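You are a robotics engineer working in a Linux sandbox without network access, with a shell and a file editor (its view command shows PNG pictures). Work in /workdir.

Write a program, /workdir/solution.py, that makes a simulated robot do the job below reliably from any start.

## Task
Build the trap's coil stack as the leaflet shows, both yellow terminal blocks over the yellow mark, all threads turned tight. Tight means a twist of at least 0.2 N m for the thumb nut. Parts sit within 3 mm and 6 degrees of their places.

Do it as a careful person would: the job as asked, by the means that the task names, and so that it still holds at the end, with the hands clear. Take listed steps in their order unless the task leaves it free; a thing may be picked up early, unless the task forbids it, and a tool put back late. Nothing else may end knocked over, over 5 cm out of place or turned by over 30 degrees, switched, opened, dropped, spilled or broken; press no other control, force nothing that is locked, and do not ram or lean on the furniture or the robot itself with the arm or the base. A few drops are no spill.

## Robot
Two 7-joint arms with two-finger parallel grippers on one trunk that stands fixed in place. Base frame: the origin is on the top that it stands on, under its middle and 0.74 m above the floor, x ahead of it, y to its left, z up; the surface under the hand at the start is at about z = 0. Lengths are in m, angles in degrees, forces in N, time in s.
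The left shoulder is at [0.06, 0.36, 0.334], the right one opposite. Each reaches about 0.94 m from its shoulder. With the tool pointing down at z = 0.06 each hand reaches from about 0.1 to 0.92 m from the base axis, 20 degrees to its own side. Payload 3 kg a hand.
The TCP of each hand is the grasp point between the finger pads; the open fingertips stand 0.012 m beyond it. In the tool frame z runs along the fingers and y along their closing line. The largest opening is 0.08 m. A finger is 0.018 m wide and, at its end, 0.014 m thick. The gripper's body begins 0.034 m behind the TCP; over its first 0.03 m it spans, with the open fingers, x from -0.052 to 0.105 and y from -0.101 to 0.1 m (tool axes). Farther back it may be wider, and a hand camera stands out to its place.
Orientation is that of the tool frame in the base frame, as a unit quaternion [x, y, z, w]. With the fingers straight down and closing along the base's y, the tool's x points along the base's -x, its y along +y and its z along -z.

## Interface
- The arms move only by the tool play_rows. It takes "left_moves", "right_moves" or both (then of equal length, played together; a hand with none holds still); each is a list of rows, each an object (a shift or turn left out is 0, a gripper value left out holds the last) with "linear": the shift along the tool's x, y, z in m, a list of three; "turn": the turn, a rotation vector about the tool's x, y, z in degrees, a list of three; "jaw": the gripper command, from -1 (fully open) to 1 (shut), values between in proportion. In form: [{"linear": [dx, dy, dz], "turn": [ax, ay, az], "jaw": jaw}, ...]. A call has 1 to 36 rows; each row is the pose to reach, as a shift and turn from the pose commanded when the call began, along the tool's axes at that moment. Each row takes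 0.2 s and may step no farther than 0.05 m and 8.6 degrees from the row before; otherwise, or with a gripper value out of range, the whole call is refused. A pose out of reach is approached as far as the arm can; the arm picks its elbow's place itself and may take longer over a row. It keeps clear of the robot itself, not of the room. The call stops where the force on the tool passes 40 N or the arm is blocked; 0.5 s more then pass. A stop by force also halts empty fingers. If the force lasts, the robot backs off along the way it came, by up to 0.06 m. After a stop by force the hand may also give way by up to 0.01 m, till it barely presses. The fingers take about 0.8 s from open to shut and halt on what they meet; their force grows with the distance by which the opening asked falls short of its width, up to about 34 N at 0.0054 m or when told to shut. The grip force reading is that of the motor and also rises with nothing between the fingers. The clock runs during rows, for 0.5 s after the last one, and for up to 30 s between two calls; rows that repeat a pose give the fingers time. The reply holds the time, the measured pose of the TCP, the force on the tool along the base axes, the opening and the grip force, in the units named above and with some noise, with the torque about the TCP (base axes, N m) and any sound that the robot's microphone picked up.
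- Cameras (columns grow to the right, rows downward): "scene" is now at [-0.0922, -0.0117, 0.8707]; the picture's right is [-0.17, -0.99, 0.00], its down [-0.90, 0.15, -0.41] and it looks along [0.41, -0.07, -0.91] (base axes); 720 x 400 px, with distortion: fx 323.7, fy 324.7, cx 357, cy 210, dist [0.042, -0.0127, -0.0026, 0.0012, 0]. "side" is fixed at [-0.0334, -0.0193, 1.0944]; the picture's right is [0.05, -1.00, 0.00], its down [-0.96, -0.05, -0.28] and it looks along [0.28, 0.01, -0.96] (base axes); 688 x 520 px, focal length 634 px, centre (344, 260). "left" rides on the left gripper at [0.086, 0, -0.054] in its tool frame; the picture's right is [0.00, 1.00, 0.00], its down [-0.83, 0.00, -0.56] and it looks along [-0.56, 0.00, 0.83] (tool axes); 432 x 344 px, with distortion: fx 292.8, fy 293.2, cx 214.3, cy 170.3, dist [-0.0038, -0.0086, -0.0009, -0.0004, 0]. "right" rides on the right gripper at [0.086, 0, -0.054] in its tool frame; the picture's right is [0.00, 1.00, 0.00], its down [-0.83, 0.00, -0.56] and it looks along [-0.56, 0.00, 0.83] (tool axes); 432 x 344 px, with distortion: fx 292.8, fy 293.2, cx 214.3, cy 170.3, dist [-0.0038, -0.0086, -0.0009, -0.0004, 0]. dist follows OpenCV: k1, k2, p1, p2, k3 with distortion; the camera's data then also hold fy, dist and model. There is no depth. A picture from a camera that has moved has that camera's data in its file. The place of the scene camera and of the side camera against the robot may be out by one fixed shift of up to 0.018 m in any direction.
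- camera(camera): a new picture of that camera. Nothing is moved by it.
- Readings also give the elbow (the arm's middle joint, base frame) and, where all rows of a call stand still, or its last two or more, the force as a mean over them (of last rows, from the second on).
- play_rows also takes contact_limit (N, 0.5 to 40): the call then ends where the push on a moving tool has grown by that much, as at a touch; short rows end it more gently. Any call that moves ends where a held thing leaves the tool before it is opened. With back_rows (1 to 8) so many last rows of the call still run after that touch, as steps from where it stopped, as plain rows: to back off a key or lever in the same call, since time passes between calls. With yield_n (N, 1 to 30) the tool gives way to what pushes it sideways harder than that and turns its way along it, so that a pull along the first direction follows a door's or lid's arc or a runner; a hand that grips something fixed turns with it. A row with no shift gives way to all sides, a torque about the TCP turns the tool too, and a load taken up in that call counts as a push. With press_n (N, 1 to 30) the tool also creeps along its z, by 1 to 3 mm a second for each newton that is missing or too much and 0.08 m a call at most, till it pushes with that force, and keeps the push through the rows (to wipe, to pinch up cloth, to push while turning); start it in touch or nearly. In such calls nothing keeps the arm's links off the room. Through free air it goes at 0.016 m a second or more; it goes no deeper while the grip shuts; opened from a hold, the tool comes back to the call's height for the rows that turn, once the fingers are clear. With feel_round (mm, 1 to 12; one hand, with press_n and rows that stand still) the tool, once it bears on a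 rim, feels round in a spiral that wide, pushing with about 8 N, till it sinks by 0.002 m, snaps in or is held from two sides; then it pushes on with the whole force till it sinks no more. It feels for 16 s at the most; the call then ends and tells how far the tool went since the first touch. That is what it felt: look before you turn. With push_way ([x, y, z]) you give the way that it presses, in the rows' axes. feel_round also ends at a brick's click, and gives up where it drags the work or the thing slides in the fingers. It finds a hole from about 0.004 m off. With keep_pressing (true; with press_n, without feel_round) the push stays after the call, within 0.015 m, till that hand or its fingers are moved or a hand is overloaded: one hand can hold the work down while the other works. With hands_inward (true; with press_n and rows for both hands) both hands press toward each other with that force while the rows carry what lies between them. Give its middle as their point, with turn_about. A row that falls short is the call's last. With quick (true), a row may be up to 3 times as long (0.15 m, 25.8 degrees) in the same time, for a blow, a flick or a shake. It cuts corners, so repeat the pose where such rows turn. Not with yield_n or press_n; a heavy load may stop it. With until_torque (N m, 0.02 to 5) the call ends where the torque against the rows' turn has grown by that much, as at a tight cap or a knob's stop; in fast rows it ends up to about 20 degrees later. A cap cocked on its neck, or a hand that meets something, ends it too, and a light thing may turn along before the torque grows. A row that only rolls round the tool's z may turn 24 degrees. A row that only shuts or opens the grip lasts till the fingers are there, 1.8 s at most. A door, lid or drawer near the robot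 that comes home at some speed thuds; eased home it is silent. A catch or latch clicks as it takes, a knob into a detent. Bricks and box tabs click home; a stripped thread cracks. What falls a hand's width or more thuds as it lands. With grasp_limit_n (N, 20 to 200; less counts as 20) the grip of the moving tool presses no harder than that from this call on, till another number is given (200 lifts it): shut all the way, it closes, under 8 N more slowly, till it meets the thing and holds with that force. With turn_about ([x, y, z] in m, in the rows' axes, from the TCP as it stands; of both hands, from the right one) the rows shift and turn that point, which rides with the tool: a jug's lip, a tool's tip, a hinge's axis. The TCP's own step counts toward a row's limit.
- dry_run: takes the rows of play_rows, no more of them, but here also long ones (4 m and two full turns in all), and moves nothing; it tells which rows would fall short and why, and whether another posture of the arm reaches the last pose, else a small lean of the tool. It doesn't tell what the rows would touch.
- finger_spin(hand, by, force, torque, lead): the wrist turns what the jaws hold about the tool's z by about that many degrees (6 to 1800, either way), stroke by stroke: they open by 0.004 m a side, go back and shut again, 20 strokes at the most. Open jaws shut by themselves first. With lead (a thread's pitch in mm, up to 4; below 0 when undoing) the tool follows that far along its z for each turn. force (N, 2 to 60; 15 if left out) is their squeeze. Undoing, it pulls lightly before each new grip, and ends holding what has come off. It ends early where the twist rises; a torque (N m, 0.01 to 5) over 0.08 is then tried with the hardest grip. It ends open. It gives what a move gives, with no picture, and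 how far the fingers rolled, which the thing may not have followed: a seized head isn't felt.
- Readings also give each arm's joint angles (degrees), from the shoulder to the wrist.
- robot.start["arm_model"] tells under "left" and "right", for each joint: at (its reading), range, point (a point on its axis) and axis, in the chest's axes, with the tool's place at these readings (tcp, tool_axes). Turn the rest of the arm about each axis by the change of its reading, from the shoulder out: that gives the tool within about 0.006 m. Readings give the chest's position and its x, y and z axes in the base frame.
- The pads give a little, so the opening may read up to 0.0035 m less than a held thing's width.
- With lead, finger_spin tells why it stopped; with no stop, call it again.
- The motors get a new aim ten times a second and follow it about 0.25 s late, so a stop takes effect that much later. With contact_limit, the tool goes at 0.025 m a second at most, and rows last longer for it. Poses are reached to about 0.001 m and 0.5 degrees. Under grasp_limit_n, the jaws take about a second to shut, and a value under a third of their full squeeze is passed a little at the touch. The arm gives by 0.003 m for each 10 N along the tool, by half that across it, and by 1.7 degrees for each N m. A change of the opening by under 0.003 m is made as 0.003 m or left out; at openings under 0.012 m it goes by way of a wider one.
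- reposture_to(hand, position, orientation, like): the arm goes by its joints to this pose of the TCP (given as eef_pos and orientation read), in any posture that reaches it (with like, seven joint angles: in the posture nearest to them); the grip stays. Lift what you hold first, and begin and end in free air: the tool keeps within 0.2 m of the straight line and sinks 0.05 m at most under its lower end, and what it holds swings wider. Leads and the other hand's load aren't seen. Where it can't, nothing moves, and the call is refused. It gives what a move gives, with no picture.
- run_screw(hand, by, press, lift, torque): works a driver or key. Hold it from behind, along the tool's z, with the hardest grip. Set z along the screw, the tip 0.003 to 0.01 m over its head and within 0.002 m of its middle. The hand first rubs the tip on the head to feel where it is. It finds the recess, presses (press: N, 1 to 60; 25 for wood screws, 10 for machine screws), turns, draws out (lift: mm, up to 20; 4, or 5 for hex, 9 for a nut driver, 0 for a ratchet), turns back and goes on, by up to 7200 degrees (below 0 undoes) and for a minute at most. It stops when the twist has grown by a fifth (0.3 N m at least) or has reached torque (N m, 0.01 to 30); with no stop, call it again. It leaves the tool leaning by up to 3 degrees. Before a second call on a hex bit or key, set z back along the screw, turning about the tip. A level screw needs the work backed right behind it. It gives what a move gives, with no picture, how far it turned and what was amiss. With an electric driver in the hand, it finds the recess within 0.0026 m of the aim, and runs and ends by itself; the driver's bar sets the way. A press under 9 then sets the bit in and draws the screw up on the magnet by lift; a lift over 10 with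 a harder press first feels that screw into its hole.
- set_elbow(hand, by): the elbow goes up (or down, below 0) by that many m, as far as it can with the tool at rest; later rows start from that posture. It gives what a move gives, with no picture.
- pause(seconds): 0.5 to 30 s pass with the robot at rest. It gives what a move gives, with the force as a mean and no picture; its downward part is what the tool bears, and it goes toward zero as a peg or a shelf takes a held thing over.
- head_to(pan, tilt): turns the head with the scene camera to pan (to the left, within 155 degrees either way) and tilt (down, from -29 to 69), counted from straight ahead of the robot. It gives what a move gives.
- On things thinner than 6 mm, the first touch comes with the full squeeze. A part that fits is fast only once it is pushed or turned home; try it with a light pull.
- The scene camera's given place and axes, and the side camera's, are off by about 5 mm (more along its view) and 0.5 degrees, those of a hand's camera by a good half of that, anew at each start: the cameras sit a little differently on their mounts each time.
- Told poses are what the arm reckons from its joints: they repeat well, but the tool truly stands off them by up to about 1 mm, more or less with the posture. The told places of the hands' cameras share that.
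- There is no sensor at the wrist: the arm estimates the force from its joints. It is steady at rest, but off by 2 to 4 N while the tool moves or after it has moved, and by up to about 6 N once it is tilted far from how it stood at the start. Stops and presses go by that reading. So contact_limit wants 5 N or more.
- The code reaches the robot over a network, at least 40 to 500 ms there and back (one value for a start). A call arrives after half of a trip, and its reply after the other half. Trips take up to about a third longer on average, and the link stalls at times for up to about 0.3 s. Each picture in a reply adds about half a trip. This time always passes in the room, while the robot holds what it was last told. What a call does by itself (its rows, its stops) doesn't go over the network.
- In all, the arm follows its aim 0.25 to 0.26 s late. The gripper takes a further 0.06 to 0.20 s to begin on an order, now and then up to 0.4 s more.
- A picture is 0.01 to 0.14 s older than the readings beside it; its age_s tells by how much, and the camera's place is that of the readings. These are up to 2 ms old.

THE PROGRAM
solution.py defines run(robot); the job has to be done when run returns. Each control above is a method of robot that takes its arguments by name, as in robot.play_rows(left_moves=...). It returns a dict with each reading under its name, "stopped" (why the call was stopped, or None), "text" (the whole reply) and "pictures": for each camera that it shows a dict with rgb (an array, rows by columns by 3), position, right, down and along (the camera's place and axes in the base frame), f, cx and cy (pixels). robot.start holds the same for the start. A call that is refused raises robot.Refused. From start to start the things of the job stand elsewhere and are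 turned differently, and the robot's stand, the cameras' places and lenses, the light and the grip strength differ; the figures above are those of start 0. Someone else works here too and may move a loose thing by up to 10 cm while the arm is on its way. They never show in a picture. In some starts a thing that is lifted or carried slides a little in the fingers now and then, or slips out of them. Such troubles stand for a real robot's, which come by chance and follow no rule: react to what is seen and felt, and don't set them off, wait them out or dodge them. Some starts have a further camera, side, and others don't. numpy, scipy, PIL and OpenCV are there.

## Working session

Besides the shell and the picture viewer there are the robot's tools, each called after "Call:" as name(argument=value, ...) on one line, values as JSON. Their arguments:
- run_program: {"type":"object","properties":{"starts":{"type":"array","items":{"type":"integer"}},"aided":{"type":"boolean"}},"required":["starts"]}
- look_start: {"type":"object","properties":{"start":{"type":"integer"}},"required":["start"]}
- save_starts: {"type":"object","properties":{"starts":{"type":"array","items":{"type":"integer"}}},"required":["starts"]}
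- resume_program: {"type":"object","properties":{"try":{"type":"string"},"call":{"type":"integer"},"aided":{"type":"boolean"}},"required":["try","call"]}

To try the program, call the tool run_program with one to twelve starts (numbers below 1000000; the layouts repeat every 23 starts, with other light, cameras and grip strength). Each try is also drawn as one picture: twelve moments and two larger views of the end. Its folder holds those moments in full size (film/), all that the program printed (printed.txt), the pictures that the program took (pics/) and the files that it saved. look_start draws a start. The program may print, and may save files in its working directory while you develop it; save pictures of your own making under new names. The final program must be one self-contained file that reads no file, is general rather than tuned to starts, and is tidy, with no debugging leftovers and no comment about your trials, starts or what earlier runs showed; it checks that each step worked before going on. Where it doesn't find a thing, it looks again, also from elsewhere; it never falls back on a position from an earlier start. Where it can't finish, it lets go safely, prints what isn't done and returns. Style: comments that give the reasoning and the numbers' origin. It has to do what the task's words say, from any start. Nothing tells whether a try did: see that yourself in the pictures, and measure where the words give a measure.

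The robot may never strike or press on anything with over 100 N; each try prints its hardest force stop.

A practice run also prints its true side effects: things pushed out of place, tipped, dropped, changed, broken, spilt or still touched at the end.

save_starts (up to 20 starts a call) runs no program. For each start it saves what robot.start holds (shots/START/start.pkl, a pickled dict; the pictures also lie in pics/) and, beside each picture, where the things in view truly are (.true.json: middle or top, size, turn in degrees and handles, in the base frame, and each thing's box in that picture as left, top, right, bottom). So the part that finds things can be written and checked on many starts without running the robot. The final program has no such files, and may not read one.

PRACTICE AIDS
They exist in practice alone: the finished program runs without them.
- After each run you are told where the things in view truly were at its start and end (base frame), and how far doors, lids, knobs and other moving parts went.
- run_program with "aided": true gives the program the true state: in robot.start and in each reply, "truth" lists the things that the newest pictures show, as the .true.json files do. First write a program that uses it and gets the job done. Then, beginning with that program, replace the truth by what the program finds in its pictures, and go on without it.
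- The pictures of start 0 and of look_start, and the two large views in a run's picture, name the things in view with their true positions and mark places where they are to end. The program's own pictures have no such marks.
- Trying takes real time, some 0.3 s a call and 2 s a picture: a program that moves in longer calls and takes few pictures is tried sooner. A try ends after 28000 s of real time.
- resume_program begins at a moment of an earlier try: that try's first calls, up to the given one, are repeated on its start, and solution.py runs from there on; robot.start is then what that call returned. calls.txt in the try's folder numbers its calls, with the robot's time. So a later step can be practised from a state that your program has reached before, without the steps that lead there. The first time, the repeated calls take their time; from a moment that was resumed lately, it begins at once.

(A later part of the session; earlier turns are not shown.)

```bash
cd /workdir; cat src/30_kin.py src/40_arm.py
```

```text
# ---------------------------------------------------------------- the arms' shape and reach

# Link lengths and joint ranges as the robot's arm model gives them, with all joints at zero.
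# The left arm is the mirror image of the right one.
UPPER_ARM = np.array([0.0825, 0, 0.316])
FOREARM = np.array([-0.0825, 0, 0.384])
WRIST = np.array([-0.088, 0, 0.207])
# Joint 2 is cut short where reposture_to stops keeping to the posture asked for, and joint 6 where
# the hand nears the forearm.
LOWEST = np.array([-164, -70, -164, 6, -164, -33, -209])
HIGHEST = np.array([164, 99, 164, 174, 164, 130, 119])

# Balls that cover the right arm: link, x, y, z, radius (mm). Links 0 to 2 are counted from the
# shoulder, 3 from the elbow, 4 and 5 from the wrist, and 6, the gripper and its camera, from the TCP.
BALLS = np.array(
    [(0, 0, y, z, 62) for y, z in ((-68, 0), (68, 0), (-30, -75), (30, -75))]
    + [(1, 0, y, 80, 60) for y in (-30, 30)]
    + [(2, 0, 0, 160, 60), (2, 35, 0, 240, 66), (3, 0, -52, 0, 60), (3, 0, 52, 0, 60),
       (3, -50, 0, 60, 66), (3, -82, 0, 130, 58), (3, -82, 0, 190, 56),
       (4, 0, 45, -140, 50), (4, 0, 75, -75, 42), (4, 0, 75, 0, 55), (4, 0, 0, 0, 55),
       (5, -45, 0, 0, 55), (5, -88, 0, -5, 50), (5, -88, 0, 40, 48),
       (6, 0, 0, -120, 45), (6, 0, -58, -125, 32), (6, 0, 58, -125, 32),
       (6, 0, -91, -45, 12), (6, 0, 91, -45, 12), (6, -30, 0, -58, 22),
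       (6, 86, 0, -54, 20), (6, 52, 0, -68, 16), (6, 72, 0, -85, 18)]
    + [(6, 0, y, -64, 30) for y in (-75, -45, -15, 15, 45, 75)], float) * [1, MM, MM, MM, MM]


def finger_balls(opening):
    """Balls round both fingers, which are 14 mm thick at the end and thicker toward the root."""
    return np.array([(6, 0, side * (opening / 2 + out), z, radius) for side in (-1, 1)
                     for out, z, radius in ((0.007, 0.002, 0.011), (0.009, -0.013, 0.012),
                                            (0.013, -0.026, 0.014))])


def load_balls(held):
    """Balls round a part whose pose is given in the tool's frame."""
    steps = [np.linspace(0.012 - a, a - 0.012, 4) if a > 0.015 else [0] for a in held.kind.half[:2]]
    middles = apply(held.middle(), np.array(list(itertools.product(*steps, [0]))))
    return np.c_[np.full(len(middles), 6), middles, np.full(len(middles), 0.016)]


class Linkage:
    """Where an arm's links are for given joint angles (degrees), and the other way round."""

    def __init__(self, side):
        self.side = side  # 1 for the left arm, -1 for the right
        self.shoulder = np.array([0.06, 0.36 * side, 0.334])
        self.sense = np.array([-side, 1, -side, 1, -side, 1, -side])

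    def links(self, joints):
        """Axes and origins of the seven links, for one posture or an array of them."""
        angles = np.radians(joints) * self.sense
        axes = list(itertools.accumulate((spin("zy"[i % 2], angles[..., i]) for i in range(7)), np.matmul))
        elbow = self.shoulder + axes[2] @ UPPER_ARM
        wrist = elbow + axes[3] @ FOREARM
        shoulder = np.broadcast_to(self.shoulder, elbow.shape)
        return axes, [shoulder] * 3 + [elbow, wrist, wrist, wrist + axes[5] @ WRIST]

    def tool(self, joints):
        axes, origins = self.links(joints)
        return frame(axes[6], origins[6])

    def balls(self, joints, balls):
        """The balls' middles in the base frame: postures by balls by 3."""
        axes, origins = (np.stack(part, 1)[:, balls[:, 0].astype(int)] for part in self.links(joints))
        local = balls[:, 1:4].copy()
        local[balls[:, 0] < 6, 1] *= -self.side
        return origins + np.einsum("knij,nj->kni", axes, local)

    def postures(self, pose):
        """All postures that give this tool pose, with joint 7 stepped through its range.

        Joint 7 fixes the wrist's place, that fixes the elbow's bend, and the line from the
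        shoulder to the wrist, seen from both sides of the wrist, then fixes joints 5 and 6."""
        q7 = np.radians(np.arange(LOWEST[6], HIGHEST[6], 1.5)) * self.sense[6]
        hand = pose[:3, :3] @ spin("z", -q7)
        span = pose[:3, 3] - hand @ WRIST - self.shoulder
        upper, fore = np.linalg.norm(UPPER_ARM), np.linalg.norm(FOREARM)
        found = []
        with np.errstate(invalid="ignore", divide="ignore"):
            q4 = (np.arccos(((span ** 2).sum(1) - upper ** 2 - fore ** 2) / (2 * upper * fore))
                  + math.atan2(UPPER_ARM[0], UPPER_ARM[2]) - math.atan2(FOREARM[0], FOREARM[2]))
            from_arm = spin("y", -q4) @ UPPER_ARM + FOREARM
            from_hand = np.einsum("nji,nj->ni", hand, span)
            for flip in (1, -1):
                q6 = (np.arctan2(-from_hand[:, 0], from_hand[:, 2])
                      + flip * np.arccos(from_arm[:, 2] / np.hypot(from_hand[:, 0], from_hand[:, 2])))
                between = np.einsum("nij,nj->ni", spin("y", q6), from_hand)
                q5 = np.arctan2(0, from_arm[:, 0]) - np.arctan2(between[:, 1], between[:, 0])
                m = hand @ spin("y", -q6) @ spin("z", -q5) @ spin("y", -q4)
                for k in (1, -1):
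                    found.append(np.c_[np.arctan2(k * m[:, 1, 2], k * m[:, 0, 2]), k * np.arccos(m[:, 2, 2]),
                                       np.arctan2(k * m[:, 2, 1], -k * m[:, 2, 0]), q4, q5, q6, q7])
            joints = (np.degrees(np.vstack(found)) * self.sense - LOWEST) % 360 + LOWEST
            return joints[(joints <= HIGHEST).all(1)]

    def follow(self, joints, pose):
        """The postures along a straight move, which the arm makes with the least joint motion."""
        start = self.tool(joints)
        way = offset(start, pose)
        steps = 1 + int(max(np.linalg.norm(way[:3]) / 0.012, np.linalg.norm(way[3:]) / 0.1))
        path = [joints]
        for k in [*range(1, steps + 1), steps]:
            axes, origins = self.links(path[-1])
            pivots = np.array([axes[i][:, (2, 1)[i % 2]] for i in range(7)]) * self.sense[:, None]
            jacobian = np.vstack([np.cross(pivots, origins[6] - np.array(origins)).T, pivots.T])
            error = offset(frame(axes[6], origins[6]), start @ nudge(way * k / steps))
            error = np.r_[axes[6] @ error[:3], axes[6] @ error[3:]]
            path.append(path[-1] + np.degrees(np.linalg.pinv(jacobian) @ error))


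def room_to_limits(joints):
    return np.minimum(joints - LOWEST, HIGHEST - joints).min(-1)


def awkwardness(joints):
    """A cost for postures near a joint's limit, twisted far from elbow-up, or with the wrist bent back."""
    near = np.exp(-np.minimum(joints - LOWEST, HIGHEST - joints) / 6).sum(-1)
    return 3 * near + ((joints[..., [0, 2, 4]] / [200, 130, 160]) ** 2).sum(-1) + (joints[..., 5] < 12)


def block(pose, half, radius=0.0):
    """An obstacle: a box with these half sizes, grown by radius in its own x and y."""
    return inv(pose), half, radius


def blocks_of(solids, pose):
    """A block for each solid that is more than a skin."""
    return [block(pose @ shift(*solid.middle), solid.half * [1 - solid.round, 1 - solid.round, 1],
                  solid.half[0] * solid.round) for solid in solids if solid.half[2] > 2 * MM]


def distances(points, blocks):
    """From each point to the nearest block."""
    poses, halves, radii = (np.array(part, np.float32) for part in zip(*blocks))
    local = points.reshape(-1, 3).astype(np.float32) @ poses[:, :3, :3].reshape(-1, 3).T
    beyond = np.maximum(np.abs(local + poses[:, :3, 3].ravel()) - halves.ravel(), 0) ** 2
    across = np.maximum(np.sqrt(beyond[:, 0::3] + beyond[:, 1::3]) - radii, 0)
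    return np.sqrt((across ** 2 + beyond[:, 2::3]).min(1)).reshape(points.shape[:-1])


def pedestal(side):
    """An arm's fixed column and the foot that trails behind it, as the cameras show them."""
    return [block(shift(0.06, 0.36 * side, 0.15), (0, 0, 0.15), 0.064),
            block(shift(0.0, 0.36 * side, 0.04), (0.06, 0.005, 0.045), 0.07),
            block(shift(-0.03, 0.36 * side, 0.01), (0.045, 0.075, 0.012), 0.02)]


# The head's post: a round foot, a plate on it, a bar that leans back by 10 degrees, and the head.
POST = [block(shift(0, 0, 0.045), (0, 0, 0.045), 0.05),
        block(shift(-0.016, 0, 0.1), (0.09, 0.025, 0.012)),
        block(shift(0, 0, 0.11) @ turn("y", -10) @ shift(z=0.36), (0, 0, 0.36), 0.024),
        block(shift(-0.12, 0, 0.87), (0, 0, 0.08), 0.11)]

SHY = 15 * MM  # the robot seldom agrees to go nearer to itself than this


def keep_out(side):
    """Round each column's foot the robot keeps more room than it needs; dry_run gave the size."""
    return block(shift(0.069, 0.35 * side, 0.06), (0, 0, 0.06), 0.081)


class Space:
    """Tells where one arm may be, with what it holds, and finds ways there.

    other: blocks for the other arm. barred: tool poses that the robot would not go to."""

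    def __init__(self, linkage, blocks, other, opening, held=None, barred=()):
        self.linkage, self.barred = linkage, barred
        self.blocks = blocks + POST
        self.own = pedestal(linkage.side) + [keep_out(linkage.side)]
        self.other = other + pedestal(-linkage.side) + [keep_out(-linkage.side)]
        self.hand = np.vstack([BALLS, finger_balls(opening)])
        self.laden = np.vstack([self.hand, load_balls(held)]) if held else self.hand

    def room(self, joints, at_work=False):
        """For each posture, the least room to the things round it, and that to the robot itself.

        In case something has been overlooked, the links stay 60 mm over the table and the hand
        30 mm. At work the fingers may come down to it, and their load is meant to touch."""
        balls = self.hand if at_work else self.laden
        link, radius = balls[:, 0], balls[:, 4]
        middles = self.linkage.balls(joints, balls)

        def to(blocks, first_link):
            return (distances(middles[:, link >= first_link], blocks) - radius[link >= first_link]).min(1)

        height = middles[..., 2] - radius - np.where(link < 6, 0.06, 0 if at_work else 0.03)
        outer, inner = link >= 4, link <= 2
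        pairs = np.linalg.norm(middles[:, outer, None] - middles[:, None, inner], axis=3)
        pairs -= radius[outer, None] + radius[inner]
        # With the wrist nearly over the shoulder, joint 1 is ill defined and the robot goes its own way.
        off_axis = np.hypot(*(self.linkage.links(joints)[1][4] - self.linkage.shoulder)[:, :2].T) - 0.11
        return (np.minimum(to(self.blocks, 1), height[:, :len(BALLS) if at_work else None].min(1)),
                np.min([pairs.min((1, 2)), off_axis, to(self.own, 3), to(self.other, 2)], 0))

    def allows(self, path, spare=1):
        """Whether a straight move through these postures is smooth, in range and touches nothing.

        A plan asks for some to spare, since the true move will differ a little from it."""
        return (room_to_limits(path).min() > 1.5 * spare and np.abs(np.diff(path, axis=0)).max() < 26 / spare
                and np.min(self.room(path, True)) > 0.5 * MM)

    def reach(self, start, end, near):
        """The cheapest posture at start from which a straight move gets to end: (cost, joints)."""
        options = self.linkage.postures(end)
        options = options[room_to_limits(options) > 3]
        from_barred = np.array([size_of(offset(start, pose)) for pose in self.barred])
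        if not len(options) or (from_barred < 0.02).any():
            return None
        things, itself = self.room(options, True)
        cost = (awkwardness(options) + np.abs(options - near).max(1) / 300 + 4 * np.exp(-from_barred / 0.04).sum()
                + 3 * np.exp(-things / 0.012) + 3 * np.exp((SHY - itself) / 0.012))
        cost[np.minimum(things, itself) < 2.5 * MM] = np.inf
        for _ in range(6):
            if cost.min() == np.inf:
                break
            best = options[cost.argmin()]
            path = self.linkage.follow(best, start)
            if self.allows(path, 2) and np.min(self.room(path[-1:])) > 0.008:
                return cost.min() + awkwardness(path[-1]) / 2, path[-1]
            cost[np.abs(options - best).max(1) < 15] = np.inf
        return None

    def route(self, start, goal, rng, direct=True):
        """Postures from start to goal, with a free straight line in joint space between each two."""
        def clearance(path):
            things, itself = self.room(path)
            return np.minimum(things, itself - SHY)

        ends = np.array([start, goal])
        at_ends = clearance(ends) - 0.001
        steepest = max(60, *(slant(self.linkage.tool(q) @ DOWN) + 10 for q in (start, goal)))

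        def roomy(path):  # 15 mm off everything, or less close to an end that has less
            need = (at_ends + np.abs(path[:, None] - ends).max(2) * 0.0005).min(1)
            return (clearance(path) >= np.minimum(need, 0.015)).all()

        def free(a, b):
            path = np.linspace(a, b, 2 + int(np.abs(a - b).max() / 1.5))
            if self.linkage.links(path)[0][6][:, 2, 2].max() > -math.cos(math.radians(steepest)):
                return False
            return roomy(path[::5]) and roomy(path)

        def shorten(path):
            if len(path) <= 2:
                return path
            last = next(k for k in range(len(path) - 1, 0, -1) if k == 1 or free(path[0], path[k]))
            return path[:1] + shorten(path[last:])

        if direct:  # straight there, or else over things
            over = [self.linkage.follow(q, raised(self.linkage.tool(q), 0.08))[-1] for q in ends]
            for between in ([], over[:1], over[1:], over):
                path = [start, *between, goal]
                if all(room_to_limits(q) > 2 for q in between) and all(map(free, path, path[1:])):
                    return path
        # Two trees grow from the ends, toward postures strewn ever wider round the direct line.
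        trees, tips = [[[start]], [[goal]]], [start[None], goal[None]]

        def nearest(side, posture):
            return trees[side][np.abs(tips[side] - posture).sum(1).argmin()]

        for k in range(9000):
            side = k % 2
            aim = start + (goal - start) * rng.random() + rng.normal(0, 12 + min(k / 8, 45), 7)
            aim = np.clip(aim, LOWEST + 3, HIGHEST - 3)
            branch = nearest(side, aim)
            aim = branch[-1] + (aim - branch[-1]) * min(1, rng.uniform(10, 60) / np.abs(aim - branch[-1]).max())
            if not (roomy(aim[None]) and free(branch[-1], aim)):
                continue
            trees[side].append(branch + [aim])
            tips[side] = np.vstack([tips[side], aim])
            facing = nearest(1 - side, aim)
            if free(aim, facing[-1]):
                path = (branch + [aim] + facing[::-1])[::1 - 2 * side]
                return shorten(path) if direct else path
        return None


# ---------------------------------------------------------------- moving one arm

FOLDED = np.array([0, -47, 0, 114, 0, 113, 0.0])  # the hand high over its own shoulder, out of the head's view


class Arm:
    """One arm with its gripper and camera. readings is shared by both and kept up to date."""

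    def __init__(self, robot, readings, name):
        self.robot, self.readings, self.name = robot, readings, name
        self.linkage = Linkage(1 if name == "left" else -1)
        self.aim = self.pose()  # the commanded pose, from which rows count
        self.opening, self.shut = 0.08, False
        self.held = self.grip = None  # a Thing, with its pose in the tool's frame, and how it was taken
        self.lost_at = None  # the tool's pose when a part slipped out
        self.mount = np.eye(4)
        self.parked = np.r_[self.joints()[0], FOLDED[1:]]  # not swung round until the wall's place is known
        self.barred = []  # tool poses that the robot refused or fell short of
        self.base = None  # the base's pose as this arm's joints and camera have it
        self.camera = inv(self.aim) @ View(robot.start["pictures"][name]).pose

    def call(self, control, **arguments):
        try:
            reply = getattr(self.robot, control)(**arguments)
        except self.robot.Refused as refusal:
            raise Refusal(f"{control} was refused ({refusal})") from refusal
        self.readings.update(reply)
        return reply

    def read(self, what):
        return self.readings[f"{self.name}_{what}"]

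    def pose(self):
        return frame(Rotation.from_quat(self.read("orientation")).as_matrix(), self.read("eef_pos"))

    def joints(self):
        return np.array(self.read("joint angles"))

    def arrive(self, goal, stopped, slack):
        """Notes where a move ended. A row that falls short is not told, so the pose is checked too."""
        error = offset(goal, self.pose())
        astray = np.linalg.norm(error[:3]) > slack or np.linalg.norm(error[3:]) > math.radians(3)
        self.aim = self.pose() if stopped or astray else goal
        if self.held and ("left the tool" in (stopped or "") or self.read("finger_gap") < self.grip.width - 5 * MM):
            name, self.held, self.lost_at = self.held.kind.name, None, self.pose()
            raise Trouble(f"the {name} slipped out of the fingers")
        if astray and not stopped:
            raise Trouble(f"the {self.name} arm fell short of its aim")

    def moves(self, ways):
        """The argument of play_rows or dry_run for these offsets from the commanded pose."""
        return {f"{self.name}_moves": [{"linear": way[:3].tolist(), "turn": np.degrees(way[3:]).tolist()}
                                       for way in ways]}

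    def would_reach(self, poses):
        """Whether the robot agrees to go straight from pose to pose."""
        reply = self.call("dry_run", **self.moves(offset(self.aim, pose) for pose in poses))
        return "fall short" not in reply["text"]

    def slide(self, goal, step=0.025, ease=1.0, **options):
        """A straight move; with ease over 1 it slows toward its end. Gives why it was stopped, if it was."""
        way = offset(self.aim, goal)
        count = math.ceil(ease * max(np.linalg.norm(way[:3]) / step, np.linalg.norm(way[3:]) / 0.1))
        shares = 1 - np.linspace(1, 0, min(max(count, 1), 36) + 1)[1:] ** ease
        stopped = self.call("play_rows", **self.moves(np.outer(shares, way)), **options)["stopped"]
        self.arrive(goal, stopped, 4 * MM)
        return stopped

    def feel(self, goal, newtons=7):
        """A slow straight move that ends at a touch. Under 6 N the force's own error would stop it."""
        return self.slide(goal, 0.005, 1.5, contact_limit=newtons)

    def feel_for_hole(self):
        """Spirals on what the part bears on until it sinks. Gives whether it sank."""
        start = self.pose()
        self.call("play_rows", **self.moves(np.zeros((3, 6))), press_n=8, feel_round=4,
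                  push_way=(-start[2, :3]).tolist())
        self.arrive(self.pose(), None, 4 * MM)
        return start[2, 3] - self.aim[2, 3] > 2 * MM

    def set_jaws(self, opening, **options):
        self.call("play_rows", **{f"{self.name}_moves": [{"jaw": 1 - opening / 0.04}]}, **options)
        self.opening, self.shut = max(opening, self.read("finger_gap")), opening == 0

    def swing(self, joints):
        """A move that is straight in the joints, cut up to keep reposture_to's bounds.

        Gives False if the robot refused it, or took another posture than the one asked for."""
        def by_halves():
            return self.swing((start + joints) / 2) and self.swing(joints)

        start, goal = self.joints(), self.linkage.tool(joints)
        track = self.linkage.links(np.linspace(start, joints, 21))[1][6]
        if (np.linalg.norm(track - np.linspace(track[0], track[-1], 21), axis=1).max() > 0.15
                or track[:, 2].min() < track[[0, -1], 2].min() - 0.035):
            return by_halves()
        try:
            stopped = self.call("reposture_to", hand=self.name, position=goal[:3, 3].tolist(), like=joints.tolist(),
                                orientation=Rotation.from_matrix(goal[:3, :3]).as_quat().tolist())["stopped"]
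        except Refusal:
            return np.abs(joints - start).max() > 20 and by_halves()
        self.arrive(goal, stopped, 4 * MM)
        if stopped:
            raise Trouble(f"the {self.name} arm was stopped on its way: {stopped}")
        return np.abs(self.joints() - joints).max() < 15

    def view(self):
        """A picture from the hand's camera, without the fingers."""
        view = View(self.call("camera", camera=self.name)["pictures"][self.name], self.mount)
        inner = self.read("finger_gap") / 2
        for side in (-1, 1):
            view.cover(apply(self.pose(), np.array(
                [(x, side * (inner + y), z) for x in (-0.0105, 0.0105)
                 for y, z in ((0, 0.012), (0.014, 0.012), (0, -0.034), (0.028, -0.034))])))
        return view

    def blocks(self, joints):
        """This arm in a posture, as an obstacle for the other."""
        balls = BALLS[[0, 1, 2, 3, 6, 8, 9, 12, 15, 18, 21, 26, 29, 34]]
        middles = self.linkage.balls(joints[None], balls)[0]
        return [block(shift(*middle), (0, 0, radius), radius) for middle, radius in zip(middles, balls[:, 4] + 0.04 * (balls[:, 0] > 0))]
```

```bash
cd /workdir; cat src/50_bench.py
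```

```text
# ---------------------------------------------------------------- knowing what is where

class Bench:
    """What is known of the table, and the moves that serve to find it out."""

    def __init__(self, robot):
        self.readings = dict(robot.start)
        self.arms = [Arm(robot, self.readings, name) for name in ("left", "right")]
        self.active = None  # one arm works at a time
        self.base = self.leaflet = None
        self.head_error = np.zeros(3)  # the shift that sets the head's camera right
        self.overview = None  # the head's latest picture
        self.loose, self.built = [], []
        self.last_seen = None  # where to begin looking for a part that has gone missing
        self.dropped = None  # the kind of a part that may have fallen anywhere
        self.sides = itertools.count()  # each search looks from another side than the last
        self.rng = np.random.default_rng(0)

    def wall(self):
        return [] if self.base is None else blocks_of(WALL + TOOLS, self.base)

    def fixtures(self):
        """Blocks for the leaflet, the wall behind it, the base and what is built on it."""
        if self.leaflet is None:  # until it has been seen, anything ahead may be as high as it is
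            return [block(shift(0.9, 0, 0), (0.65, 1.0, 0.255))] + self.wall()
        board = LEAFLET[0]
        # The rods count as thin: the gripper is narrower where it passes them than its balls are.
        return ([block(self.leaflet @ LEAFLET_LEAN @ shift(*board.middle), board.half + 0.008),
                 block(self.leaflet @ shift(0, 0.17, 0), (0.215, 0.03, 0.265)),
                 block(self.base, (0.09, 0.075, BASE_TOP * MM)), *self.wall()]
                + [block(self.base @ shift(x * MM, y * MM), (0, 0, ROD_TOP * MM), 1 * MM) for x, y in RODS]
                + [each for part in self.built for each in blocks_of(part.kind.solids, self.base @ part.pose)])

    def left(self, kind):
        """How many parts of this kind are still to go on."""
        return kind.count - sum(part.kind is kind for part in self.built)

    def same(self, thing, other):
        """Whether two sightings are of one part, as all are when only one of the kind is left."""
        return thing is other or thing.kind is other.kind and self.left(thing.kind) == 1

    def screens(self):
        return [solid.screen(part.pose) for part in self.built for solid in part.kind.solids]

    def space(self, arm, opening=None, held=None, without=None):
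        other = next(each for each in self.arms if each is not arm)
        things = [thing for thing in self.loose if without is None or not self.same(thing, without)]
        blocks = self.fixtures() + [each for thing in things for each in blocks_of(thing.kind.solids[:2], thing.pose)]
        posture = other.parked if other is self.active else other.joints()
        return Space(arm.linkage, blocks, other.blocks(posture), opening or arm.opening, held, arm.barred)

    def travel(self, arm, joints):
        """Takes an arm to a posture, by another way if the robot refuses the first."""
        if self.active not in (None, arm):
            self.travel(self.active, self.active.parked)
        self.active = arm
        goal = arm.linkage.tool(joints)
        for attempt in range(4):
            path = self.space(arm, held=arm.held).route(arm.joints(), joints, self.rng, direct=attempt == 0)
            if path is None:
                break
            if all(arm.swing(posture) for posture in path[1:]) or size_of(offset(goal, arm.aim)) < 1 * MM:
                return
        arm.barred.append(goal)
        raise Trouble(f"no way was found for the {arm.name} arm")

    def park(self):
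        for arm in self.arms:
            if np.abs(arm.joints() - arm.parked).max() > 5:
                self.travel(arm, arm.parked)
                self.active = None

    def viewpoints(self, arm, spot, distance):
        """Postures that give the arm's camera a clear view of a spot: (cost, joints, heading), best first."""
        space = self.space(arm)
        sight = arm.camera[:3, :3] @ [0, -0.12, 1]  # above the picture's middle, clear of the fingers
        found = []
        for tilt, yaw in itertools.product((0, 25), range(0, 360, 30)):
            pose = turn("z", yaw) @ DOWN @ turn("y", tilt)
            eye = spot - pose[:3, :3] @ sight * distance
            pose[:3, 3] = eye - pose[:3, :3] @ arm.camera[:3, 3]
            line = np.linspace(spot, eye, 12)[4:]
            if distances(line, POST + pedestal(1) + pedestal(-1) + self.fixtures()[:1]).min() > 0.025:
                option = space.reach(pose, pose, arm.joints())
                if option:
                    found.append((option[0] + tilt / 100 + 0.5 * (arm is not self.active), option[1], yaw))
        return sorted(found, key=lambda each: each[0])

    def on_mat(self, places):
        """The mat is 1.4 m wide and reaches to the wall; the robot's feet stand on it."""
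        x, y = places[:, 0] - 0.06, np.abs(np.abs(places[:, 1]) - 0.36)
        feet = (np.hypot(x, y) < 0.08) | (x < 0.04) & (y < 0.12) | (np.hypot(*places[:, :2].T) < 0.06)
        return (np.abs(apply(inv(self.base), places)[:, :2] - [0, -0.01]) < [0.69, 0.41]).all(1) & ~feet

    def fallen(self, view):
        """Sightings of the kind that was dropped, on or against the base, the stack or other parts."""
        kind = self.dropped
        blocks = self.fixtures() + [each for thing in self.loose if not thing.kind.small and thing.kind is not kind
                                    for each in blocks_of(thing.kind.solids, thing.pose)]

        def credible(thing):
            if thing.lowest() < 3 * MM:  # on the table, where a long part may lean on something
                return kind.period and thing.lowest() > -4 * MM and slant(thing.pose) > 3
            if not kind.period and any(apart(thing.middle(), self.base @ shift(x * MM, y * MM)) < 0.009 for x, y in RODS):
                return kind is NUT and thing.upright() and thing.lowest() > 0.09 and not any(
                    part.kind is NUT and apart(thing.pose, self.base @ part.pose) < 0.02 for part in self.built)
            foot, middle = distances(np.array([thing.footing()[:3, 3], thing.middle()[:3, 3]]), blocks)
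            return not kind.small or foot < 5 * MM and middle > 3 * MM  # borne, and not sunk in

        return list(filter(credible, perched(view, kind)))

    def nuts(self, view, things):
        """The nuts among these rough sightings, and those known to have toppled, as they truly lie."""
        toppled = [thing for thing in self.loose if thing.kind is NUT and not thing.upright()]
        rough = sorted((thing for thing in things if thing.kind is NUT), key=lambda each: -each.merit)
        found = []
        for nut in rough + [Thing(NUT, thing.pose) for thing in toppled]:
            if all(apart(nut.middle(), each.middle()) > 0.015 for each in found):
                clear = (np.linalg.norm(view.pose[:3, 3] - nut.pose[:3, 3]) < 0.36 and nut.lowest() < 0.09
                         and (nut.merit > 0.1 or nut not in rough) and view.shows(nut.middle()[None, :3, 3])[0])
                flipped = any(not each.lying() and apart(nut.pose, each.pose) < 0.02 for each in toppled)
                found.append(settle(view, nut, flipped) if clear else nut)
        return found

    def note(self, view):
        """Brings the list of loose parts up to date from a picture. Gives those that it shows."""
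        kinds = [kind for kind in KINDS if self.left(kind)]
        view.cover(apply(self.leaflet @ LEAFLET_LEAN, LEAFLET[0].corners() * [1.06, 1.04, 1]))
        view.keep_to(self.on_mat)
        close = view.pose[2, 3] < 0.42 and view.open.any()
        things = self.fallen(view) if self.dropped and close else []
        uncovered = view.open.copy()
        for solid in BASE.solids + TOOLS + self.screens():
            view.cover(apply(self.base, solid.corners()))
        if view.open.any():
            # A sleeve is easily knocked over; a nut topples only in a fall.
            toppled = [SLEEVE, self.dropped] + [thing.kind for thing in self.loose if not thing.upright()]
            things += [thing for kind in kinds for thing in candidates(view, kind, kind in toppled)]
            if close and NUT in kinds:
                covered, view.open = view.open, uncovered  # a nut beside the base may show in front of it
                things = [thing for thing in things if thing.kind is not NUT] + self.nuts(view, things)
                view.open = covered
        # A piece of a part that is half out of sight can pass for a smaller part.
        cut = [thing for thing in self.loose if not view.shows(apply(thing.pose, thing.kind.corners)).all()]
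        seen = [thing for thing in sightings(view, things, self.loose) if thing.lowest() > 3 * MM
                or not any(other.kind.radius > thing.kind.radius and other.holds(thing) for other in cut)]
        for kind in kinds:
            new = [thing for thing in seen if thing.kind is kind]
            old = [thing for thing in self.loose if thing.kind is kind and not any(each.holds(thing) for each in seen)
                   and all(apart(thing.middle(), each.middle()) > 0.035 for each in new)]
            old.sort(key=lambda thing: view.shows(thing.middle()[None, :3, 3])[0])  # missed here: doubtful
            self.loose = [thing for thing in self.loose if thing.kind is not kind] + (new + old)[:self.left(kind) + 1]
        return seen

    def head_view(self):
        self.overview = View(self.arms[0].call("camera", camera="scene")["pictures"]["scene"])
        self.overview.pose[:3, 3] += self.head_error
        return self.overview

    def find_base(self, view):
        """Notes the base if the picture shows it, and with it where the arms can wait clear of the wall."""
        bases = sightings(view, candidates(view, BASE))
        if bases:
            self.base = bases[0].pose
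            for arm in self.arms:
                postures = FOLDED + np.outer([0, 10, -10, 20, -20, 30, -30, 45, -45], np.eye(7)[0])
                room = Space(arm.linkage, self.wall(), [], 0.08).room(postures)[0]
                arm.parked = postures[np.minimum(room, 0.02).argmax()]
        return bool(bases)

    def survey(self):
        """Finds the base, the leaflet and the parts, and sets the cameras right against the base."""
        self.find_base(self.head_view())
        for pan in (None, 0, 25, -25):
            self.park()
            if pan is not None:
                self.arms[0].call("head_to", pan=pan, tilt=64)
            view = self.head_view()
            leaflet = find_leaflet(view)
            if self.find_base(view) and leaflet is not None:
                break
        else:
            raise Trouble("the base and the leaflet were not found")
        self.leaflet, by_head = leaflet, self.base
        for arm in self.arms:
            self.calibrate(arm)
        self.head_error = self.base[:3, 3] - by_head[:3, 3]
        self.leaflet = shift(*self.head_error) @ leaflet
        view.pose[:3, 3] += self.head_error
        self.note(view)

    def calibrate(self, arm):
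        """Finds how a hand's camera truly sits, from views of the bare base from three sides.

        An error in the camera's place turns with the hand, while the base stays put."""
        views, poses, headings = [], [], []
        for distance in (0.32, 0.25, 0.28, 0.3, 0.34, 0.27):
            options = self.viewpoints(arm, self.base[:3, 3] + [0, 0, 0.03], distance)
            if not options:
                continue
            _, joints, yaw = min(options, key=lambda each: each[0] + sum(
                3 * math.exp(-(wrap(each[2] - other) / 70) ** 2) for other in headings))
            self.travel(arm, joints)
            view = arm.view()
            headings.append(yaw)
            found = [thing.pose for thing in sightings(view, candidates(view, BASE)) if apart(thing.pose, self.base) < 0.12]
            if not found:
                continue
            views, poses = views + [view], poses + found[:1]
            if len(views) < 3:
                continue
            guess = level(*np.mean(poses, 0)[:2, 3], 0, heading(np.mean(poses, 0)))
            numbers, share = fit(views, BASE.solids, lambda n, each: inv(each.told @ nudge(n[:6])) @ guess @ nudge(n[6:]),
                                 np.r_[spreads(2.5, 2.5, 5, 0.4, 0.4, 0.4), spreads(5, 5, 0, 0, 0, 1)], 8)
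            if share > 0.55:
                arm.mount, arm.base = nudge(numbers[:6]), guess @ nudge(numbers[6:])
                self.base = arm.base
                return
        raise Trouble(f"the {arm.name} hand's camera did not make out the base")

    def look_at(self, spot, distance, choice=0):
        """The arm that sees a spot best and its picture, or None. choice picks another side to look from."""
        for _ in range(3):
            options = [(*option, arm) for arm in self.arms for option in self.viewpoints(arm, spot, distance)]
            if not options:
                break
            best = min(options, key=lambda each: each[0])
            _, joints, _, arm = min(options, key=lambda each: each[0] + abs(wrap(each[2] - best[2] - 110 * choice)) / 60)
            try:
                self.travel(arm, joints)
                return arm, arm.view()
            except Trouble as trouble:
                print(f"Looking from elsewhere: {trouble}.")
        return None

    def look_for_parts(self, spot, distance=0.3, choice=0):
        look = self.look_at(np.array([*spot[:2], 0]), distance, choice)
        if look:
            self.note(look[1])

    def search_for(self, kind, near):
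        """Makes sure that a part of this kind is known. Gives False if none is found.

        It looks near the part's last place, by the head, then all over. If that is in vain the part
        may have fallen onto something, so the next rounds begin at the base and allow for that."""
        def known():
            return any(thing.kind is kind for thing in self.loose)

        spots = [apply(self.base, np.array([x, y, 0]))
                 for x in np.linspace(-0.52, 0.52, 5) for y in (0.22, -0.02, -0.25)]
        for _ in range(3):
            for _ in range(3 if self.dropped else 1):
                if near is not None and not known():
                    self.look_for_parts(near, 0.27, next(self.sides))
            if not known():
                self.park()
                leaflet = find_leaflet(self.head_view())  # it stands loose, too
                self.leaflet = self.leaflet if leaflet is None else leaflet
                self.note(self.overview)
            todo = list(spots)
            while todo and not known():
                here = (self.active or self.arms[0]).pose()[:3, 3]
                nearest = np.linalg.norm(todo - here, axis=1).argmin()
                self.look_for_parts(todo.pop(nearest), 0.36, next(self.sides) if self.dropped else 0)
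            if known():
                return True
            self.dropped, near = kind, self.base[:3, 3]
        return False
```

```bash
cd /workdir; sed -n 1,250p src/60_job.py
```

```text
# ---------------------------------------------------------------- building

LIFT = 0.07  # the hand looks at a part from this far off its grip, and lifts it that far
HOVER = ROD_TOP * MM + 0.02  # the height of a part's underside for the last look at the rods
# The hand stands upright if it can; leaning, it gets at parts beside the robot's own columns.
# At either end of this range it would meet the table: with its camera, or with its back.
TILTS = (0, 15, -15, -27, 30, 45, 55)
# How near to its seat a part has to come before it is let go; for a plate 10 mm. Sight gives its
# height in the fingers to 3 mm, and what is well on the rods slides down by itself.
FAR_ENOUGH = {CELL: 0.0045, NUT: 0.0095, SLEEVE: 0.036}

Pick = collections.namedtuple("Pick", "cost arm thing grip tilt grasp held joints")
Entry = collections.namedtuple("Entry", "cost joints place drop")


def over(grasp, share=1.0):
    """Where the hand comes from and lifts to: midway between straight up and back along the fingers."""
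    way = np.array([0, 0, 1]) - grasp[:3, 2]
    return shift(*way / np.linalg.norm(way) * LIFT * share) @ grasp


def grasps(thing, grip, tilt):
    """The ways to take a part with a hand that leans by tilt: a cost, the tool's pose, and the part in it."""
    kind, lean, low = thing.kind, math.radians(abs(tilt)), 2.5 * MM
    if abs(tilt) > grip.lean:
        ways = []
    elif grip is not kind.grip and kind.period:
        underside = thing.footing() if kind.small else thing.pose  # taken by its ends, a small part comes level
        ways = [(0, Thing(kind, underside), underside @ turn("z", end) @ shift(*grip.tips) @ turn("z", hand_turn))
                for end in range(0, 360, kind.period) for hand_turn in grip.turns if thing.upright()]
    elif grip is not kind.grip:  # a round part as it lies; off its middle if it has rolled up against something
        turns = grip.turns if thing.lying() else ANY_TURN[::2] if grip.width == kind.grip.width else []
        ways = [(abs(aside) / 4, thing, thing.footing() @ turn("z", hand_turn) @ shift(aside * MM, 0, grip.tips[2]))
                for hand_turn in turns for aside in (0, 4, -4, 8, -8)]
    elif thing.upright():
        # Hard by a column, a small part can only be had with the fingertips, which stop short of it.
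        depths = [(0, grip.tips[2])] + ([(4 * MM, low), (8 * MM, low)] if tilt == max(TILTS) and kind.small else [])
        ways = [(short / 0.005, thing, thing.pose @ turn("z", hand_turn) @ shift(short, 0, tips))
                for hand_turn in grip.turns for short, tips in depths]
    elif tilt < 45:  # a toppled part is righted by taking it with one lean and setting it down with the other
        ways = []
    elif thing.lying():  # by the end that is to come up, which for a sleeve is either
        ends = [Thing(kind, thing.middle() @ turn("x", end) @ shift(z=-kind.half[2])) for end in (0, 180)]
        ways = [(0, end, end.footing() @ shift(0.006, 0, low)) for end in ends[:1 if kind is NUT else 2]]
    else:
        ways = [(0, thing, thing.footing() @ turn("z", hand_turn) @ shift(z=low)) for hand_turn in grip.turns]
    # The pads are 17 mm long and 18 mm wide, with their middle 3.5 mm beyond the TCP.
    tool = shift(z=0.0085 * math.cos(lean) + 0.009 * math.sin(lean)) @ DOWN @ turn("y", tilt) @ shift(z=-0.0035)
    return [(cost, tips @ tool, Thing(kind, inv(tips @ tool) @ part.pose)) for cost, part, tips in ways]


def spinnable(nut):
    """A nut has to sit on the hand's axis to be spun."""
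    return slant(DOWN @ nut.pose) < 4 and math.hypot(*nut.pose[:2, 3]) < 2.5 * MM


def pocket_filled(view, place):
    """The empty pocket's walls have the cell's outline, but the cell is bluer than the cradle beside it.

    In log B/R the difference is about 0.45, whatever the light, and none with the pocket empty."""
    def blueness(ys, z):
        points = np.array(list(itertools.product(range(-24, 25, 6), ys, [z]))) * MM
        red, blue, _ = sample(view.colour, view.project(apply(place, points))).T
        return np.median(blue - red)

    return blueness((-5, 0, 5), 22) - blueness((-32, 32), 0) > 0.2


class Job(Bench):
    """Takes the parts and puts them in their places."""

    def choose_pick(self, things, grip, place=None, tilts=TILTS):
        """The best way to take one of these parts; if a place is given, with the way on to there."""
        best = None
        for tilt in tilts:
            if best and best.cost < 2.5 + abs(tilt) / 15:  # good enough that more lean cannot pay
                break
            picks = []
            for arm, thing in itertools.product(self.arms, things):
                space = self.space(arm, grip.opening, without=thing)
                for cost, grasp, held in grasps(thing, grip, tilt):
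                    found = space.reach(over(grasp), grasp, arm.joints())
                    if found:
                        cost += found[0] + abs(tilt) / 15 + 0.5 * (arm is not self.active) - thing.merit
                        picks.append(Pick(cost, arm, thing, grip, tilt, grasp, held, found[1]))
            entries = {}
            for pick in sorted(picks, key=lambda each: each.cost):
                if place is not None:
                    # A round part sits alike in all of an arm's grips, so one entry tells for all.
                    key = id(pick) if pick.held.kind.period else (pick.arm, *pick.held.pose[:3, 3].round(3))
                    if key not in entries:
                        entries[key] = self.choose_entry(pick.arm, pick.held, place)
                    if entries[key] is None:
                        continue
                    pick = pick._replace(cost=pick.cost + entries[key].cost / 2)
                if best is None or pick.cost < best.cost:
                    best = pick
        return best

    def choose_entry(self, arm, held, place):
        """The best way to bring a held part down to its place, or None.

        A sleeve is let go a little early, before the rod's tip meets the palm."""
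        kind = held.kind
        if kind is NUT and not spinnable(held):
            return None
        space = self.space(arm, kind.grip.opening, held)
        for drop in (0.006, 0.01, 0.016, 0.024, 0.034) if kind is SLEEVE else (0.0,):
            entries = []
            for angle in range(0, 360, kind.period or 15):
                seat = arm.base @ place @ turn("z", angle) @ inv(held.pose)
                found = space.reach(raised(seat, HOVER - place[2, 3]), raised(seat, drop), arm.joints())
                if found:
                    entries.append(Entry(*found, place @ turn("z", angle), drop))
            if entries:
                return min(entries, key=lambda entry: entry.cost)
        return None

    def approach(self, pick):
        """Goes over the part, looks again since it may have been moved, and comes down round it.

        Gives the part as it will sit in the tool."""
        arm, kind = pick.arm, pick.thing.kind
        if abs(arm.opening - pick.grip.opening) > 2 * MM:
            arm.set_jaws(pick.grip.opening)
        self.travel(arm, pick.joints)
        options = sorted(((size_of(offset(pick.grasp, grasp)), thing, grasp, held)
                          for thing in self.note(arm.view()) if thing.kind is kind
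                          for _, grasp, held in grasps(thing, pick.grip, pick.tilt)), key=lambda each: each[0])
        options = [each[1:] for each in options if each[0] < 0.03]
        arm.barred.append(over(pick.grasp))  # not to be tried again if it fails from here
        if not options:
            self.loose = [each for each in self.loose if each is not pick.thing]
            raise Trouble(f"the {kind.name} is not where it was")
        for thing, grasp, held in options:
            way = [over(grasp, 0.5), grasp]
            if self.allows(arm, way, without=thing) and arm.would_reach(way):
                break
        else:
            raise Trouble(f"the {kind.name} needs another grip")
        arm.slide(way[0])
        if arm.feel(grasp) and arm.feel(grasp) and size_of(offset(grasp, arm.aim)) > 2.5 * MM:
            raise Trouble(f"the fingers met something over the {kind.name}")
        arm.barred.pop()
        self.loose = [each for each in self.loose if each is not thing]
        return held

    def take(self, pick):
        arm, kind = pick.arm, pick.thing.kind
        held = self.approach(pick)
        arm.set_jaws(0, grasp_limit_n=20 if kind is CELL else 200)  # glass gets the gentlest grip
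        # The pads give, and round parts sink into their grooves.
        if abs(arm.read("finger_gap") - pick.grip.width) > 2.5 * MM or arm.read("finger_force") < 8:
            raise Trouble(f"the jaws shut to {arm.read('finger_gap') / MM:.0f} mm, which is not a {kind.name}")
        arm.held, arm.grip, self.dropped = held, pick.grip, None
        self.loose = [each for each in self.loose if not self.same(each, held)]
        if arm.slide(over(arm.aim)):
            raise Trouble(f"the {kind.name} caught on something")

    def allows(self, arm, poses, opening=None, without=None):
        """Whether the arm can go straight from pose to pose."""
        path = arm.joints()[None]
        for pose in poses:
            path = np.vstack([path, arm.linkage.follow(path[-1], pose)])
        return self.space(arm, opening, without=without).allows(path)

    def check_grip(self, arm, view):
        """Measures how the part sits in the fingers. It can slide and turn only between the pads.

        It may have slid farther than a fit reaches, so the fit may start from several places. A round
        part is tried only along its axis: from this near, too many other poses look nearly right."""
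        tool, held, kind = arm.pose(), arm.held, arm.held.kind
        grooved = not kind.period and slant(DOWN @ held.pose) < 5  # the pads' grooves centre it
        spread = spreads(0.15, 0.3, 2, 0.3, 0.3, 0) if grooved else spreads(2, 0.3, 1, 0.3, 1.5, 0.7)
        pose, share = refine(view, kind.solids, tool @ held.pose, spread, 2.5 * MM, tool)
        if share < 0.7:
            slips = [np.eye(4)] + [slip for way in (-1, 1) if kind.period for slip in (
                *(shift(way * x * MM) for x in (4, 9)), *(turn("y", way * pitch) for pitch in (4, 9, 15, 22)),
                turn("z", way * 5))]
            starts = [tool @ slip @ held.pose @ shift(z=z * MM) for slip in slips for z in (3, 0, -4, -8)]
            rough, _ = best_fit(view, kind, starts, spread, [2.5 * MM], tool)
            other = refine(view, kind.solids, rough, spread, 2.5 * MM, tool)
            if other[1] > share + 0.1:
                pose, share = other
        if share < 0.45:
            raise Trouble(f"the {kind.name} cannot be made out in the fingers")
        if kind is NUT and relief(view, pose) > 0.4:  # from this near, the boss gives 0.55 or more
            pose = pose @ HEADSTAND
        held.pose = inv(tool) @ pose
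        view.cover(apply(pose, kind.corners))

    def check_base(self, arm, view):
        """The base's pose as seen from here, since the arm's own error changes with its posture."""
        pose, share = refine(view, BASE.solids + self.screens(), arm.base, spreads(1.5, 1.5, 0.5, 0, 0, 0.3), 3.5 * MM)
        return pose if share > 0.5 else arm.base

    def put(self, arm, entry):
        """Brings the held part over the rods, aims it by sight and lowers it by feel."""
        kind = arm.held.kind
        self.travel(arm, entry.joints)
        rise = HOVER - entry.place[2, 3]
        for _ in range(3):
            view = arm.view()
            self.check_grip(arm, view)
            seat = self.check_base(arm, view) @ entry.place @ inv(arm.held.pose)
            way = [raised(seat, rise - 0.015), raised(seat, entry.drop)]
            if not self.allows(arm, way, kind.grip.opening) or kind is NUT and not spinnable(arm.held):
                raise Trouble(f"the {kind.name} cannot go on as it is held")
            if self.lower(arm, seat, entry):
                return self.let_go(arm, kind, seat, rise)
            print(f"The {kind.name} did not go on; aiming anew.")
            arm.slide(at_height(arm.aim, seat[2, 3] + rise))
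        raise Trouble(f"the {kind.name} does not go on")

    def let_go(self, arm, kind, seat, rise):
        """Leaves a part on the stack, a nut only once it is tight, and takes the hand up."""
        arm.held, self.dropped, self.last_seen = None, kind, seat[:3, 3]  # until it is seen in its place
        if kind is NUT:
            self.tighten(arm, seat)
        arm.set_jaws(kind.grip.opening)
        arm.slide(at_height(arm.aim, seat[2, 3] + rise))

    def lower(self, arm, seat, entry):
        """Lowers the held part over the rods' tips, or into the pocket, and on to its seat.

        Gives whether it got far enough down to be let go."""
        kind = arm.held.kind
        end = 0.006 if kind is NUT else entry.drop  # a nut's thread takes 6 mm over its seat

        def height():
            return arm.pose()[2, 3] - seat[2, 3]

        def down_to(mark, newtons):  # a stop leaves the hand where the rods have drawn it
            return arm.feel(at_height(arm.aim, seat[2, 3] + mark), newtons)

        if kind is CELL:
            started = self.tuck(arm, seat)
        else:
            tips = ROD_TOP * MM - entry.place[2, 3]
            arm.slide(raised(seat, tips + 0.005))
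            # The rods' tips taper over 3.5 mm; a part that stops on them twice is not over its holes.
            on_tips = max(tips - 0.004, FAR_ENOUGH[NUT])
            started = not all(down_to(tips - 0.007, 7) and height() > on_tips for _ in range(2)) or arm.feel_for_hole()
        for _ in range(5 if started else 0):  # rubbing can stop it on the way
            before = height()
            if not down_to(end - 1 * MM, 7 if kind in (CELL, NUT) else 12) or height() > before - 0.3 * MM:
                break
        # A nut that resists a pull has caught its thread, wherever it seems to be.
```

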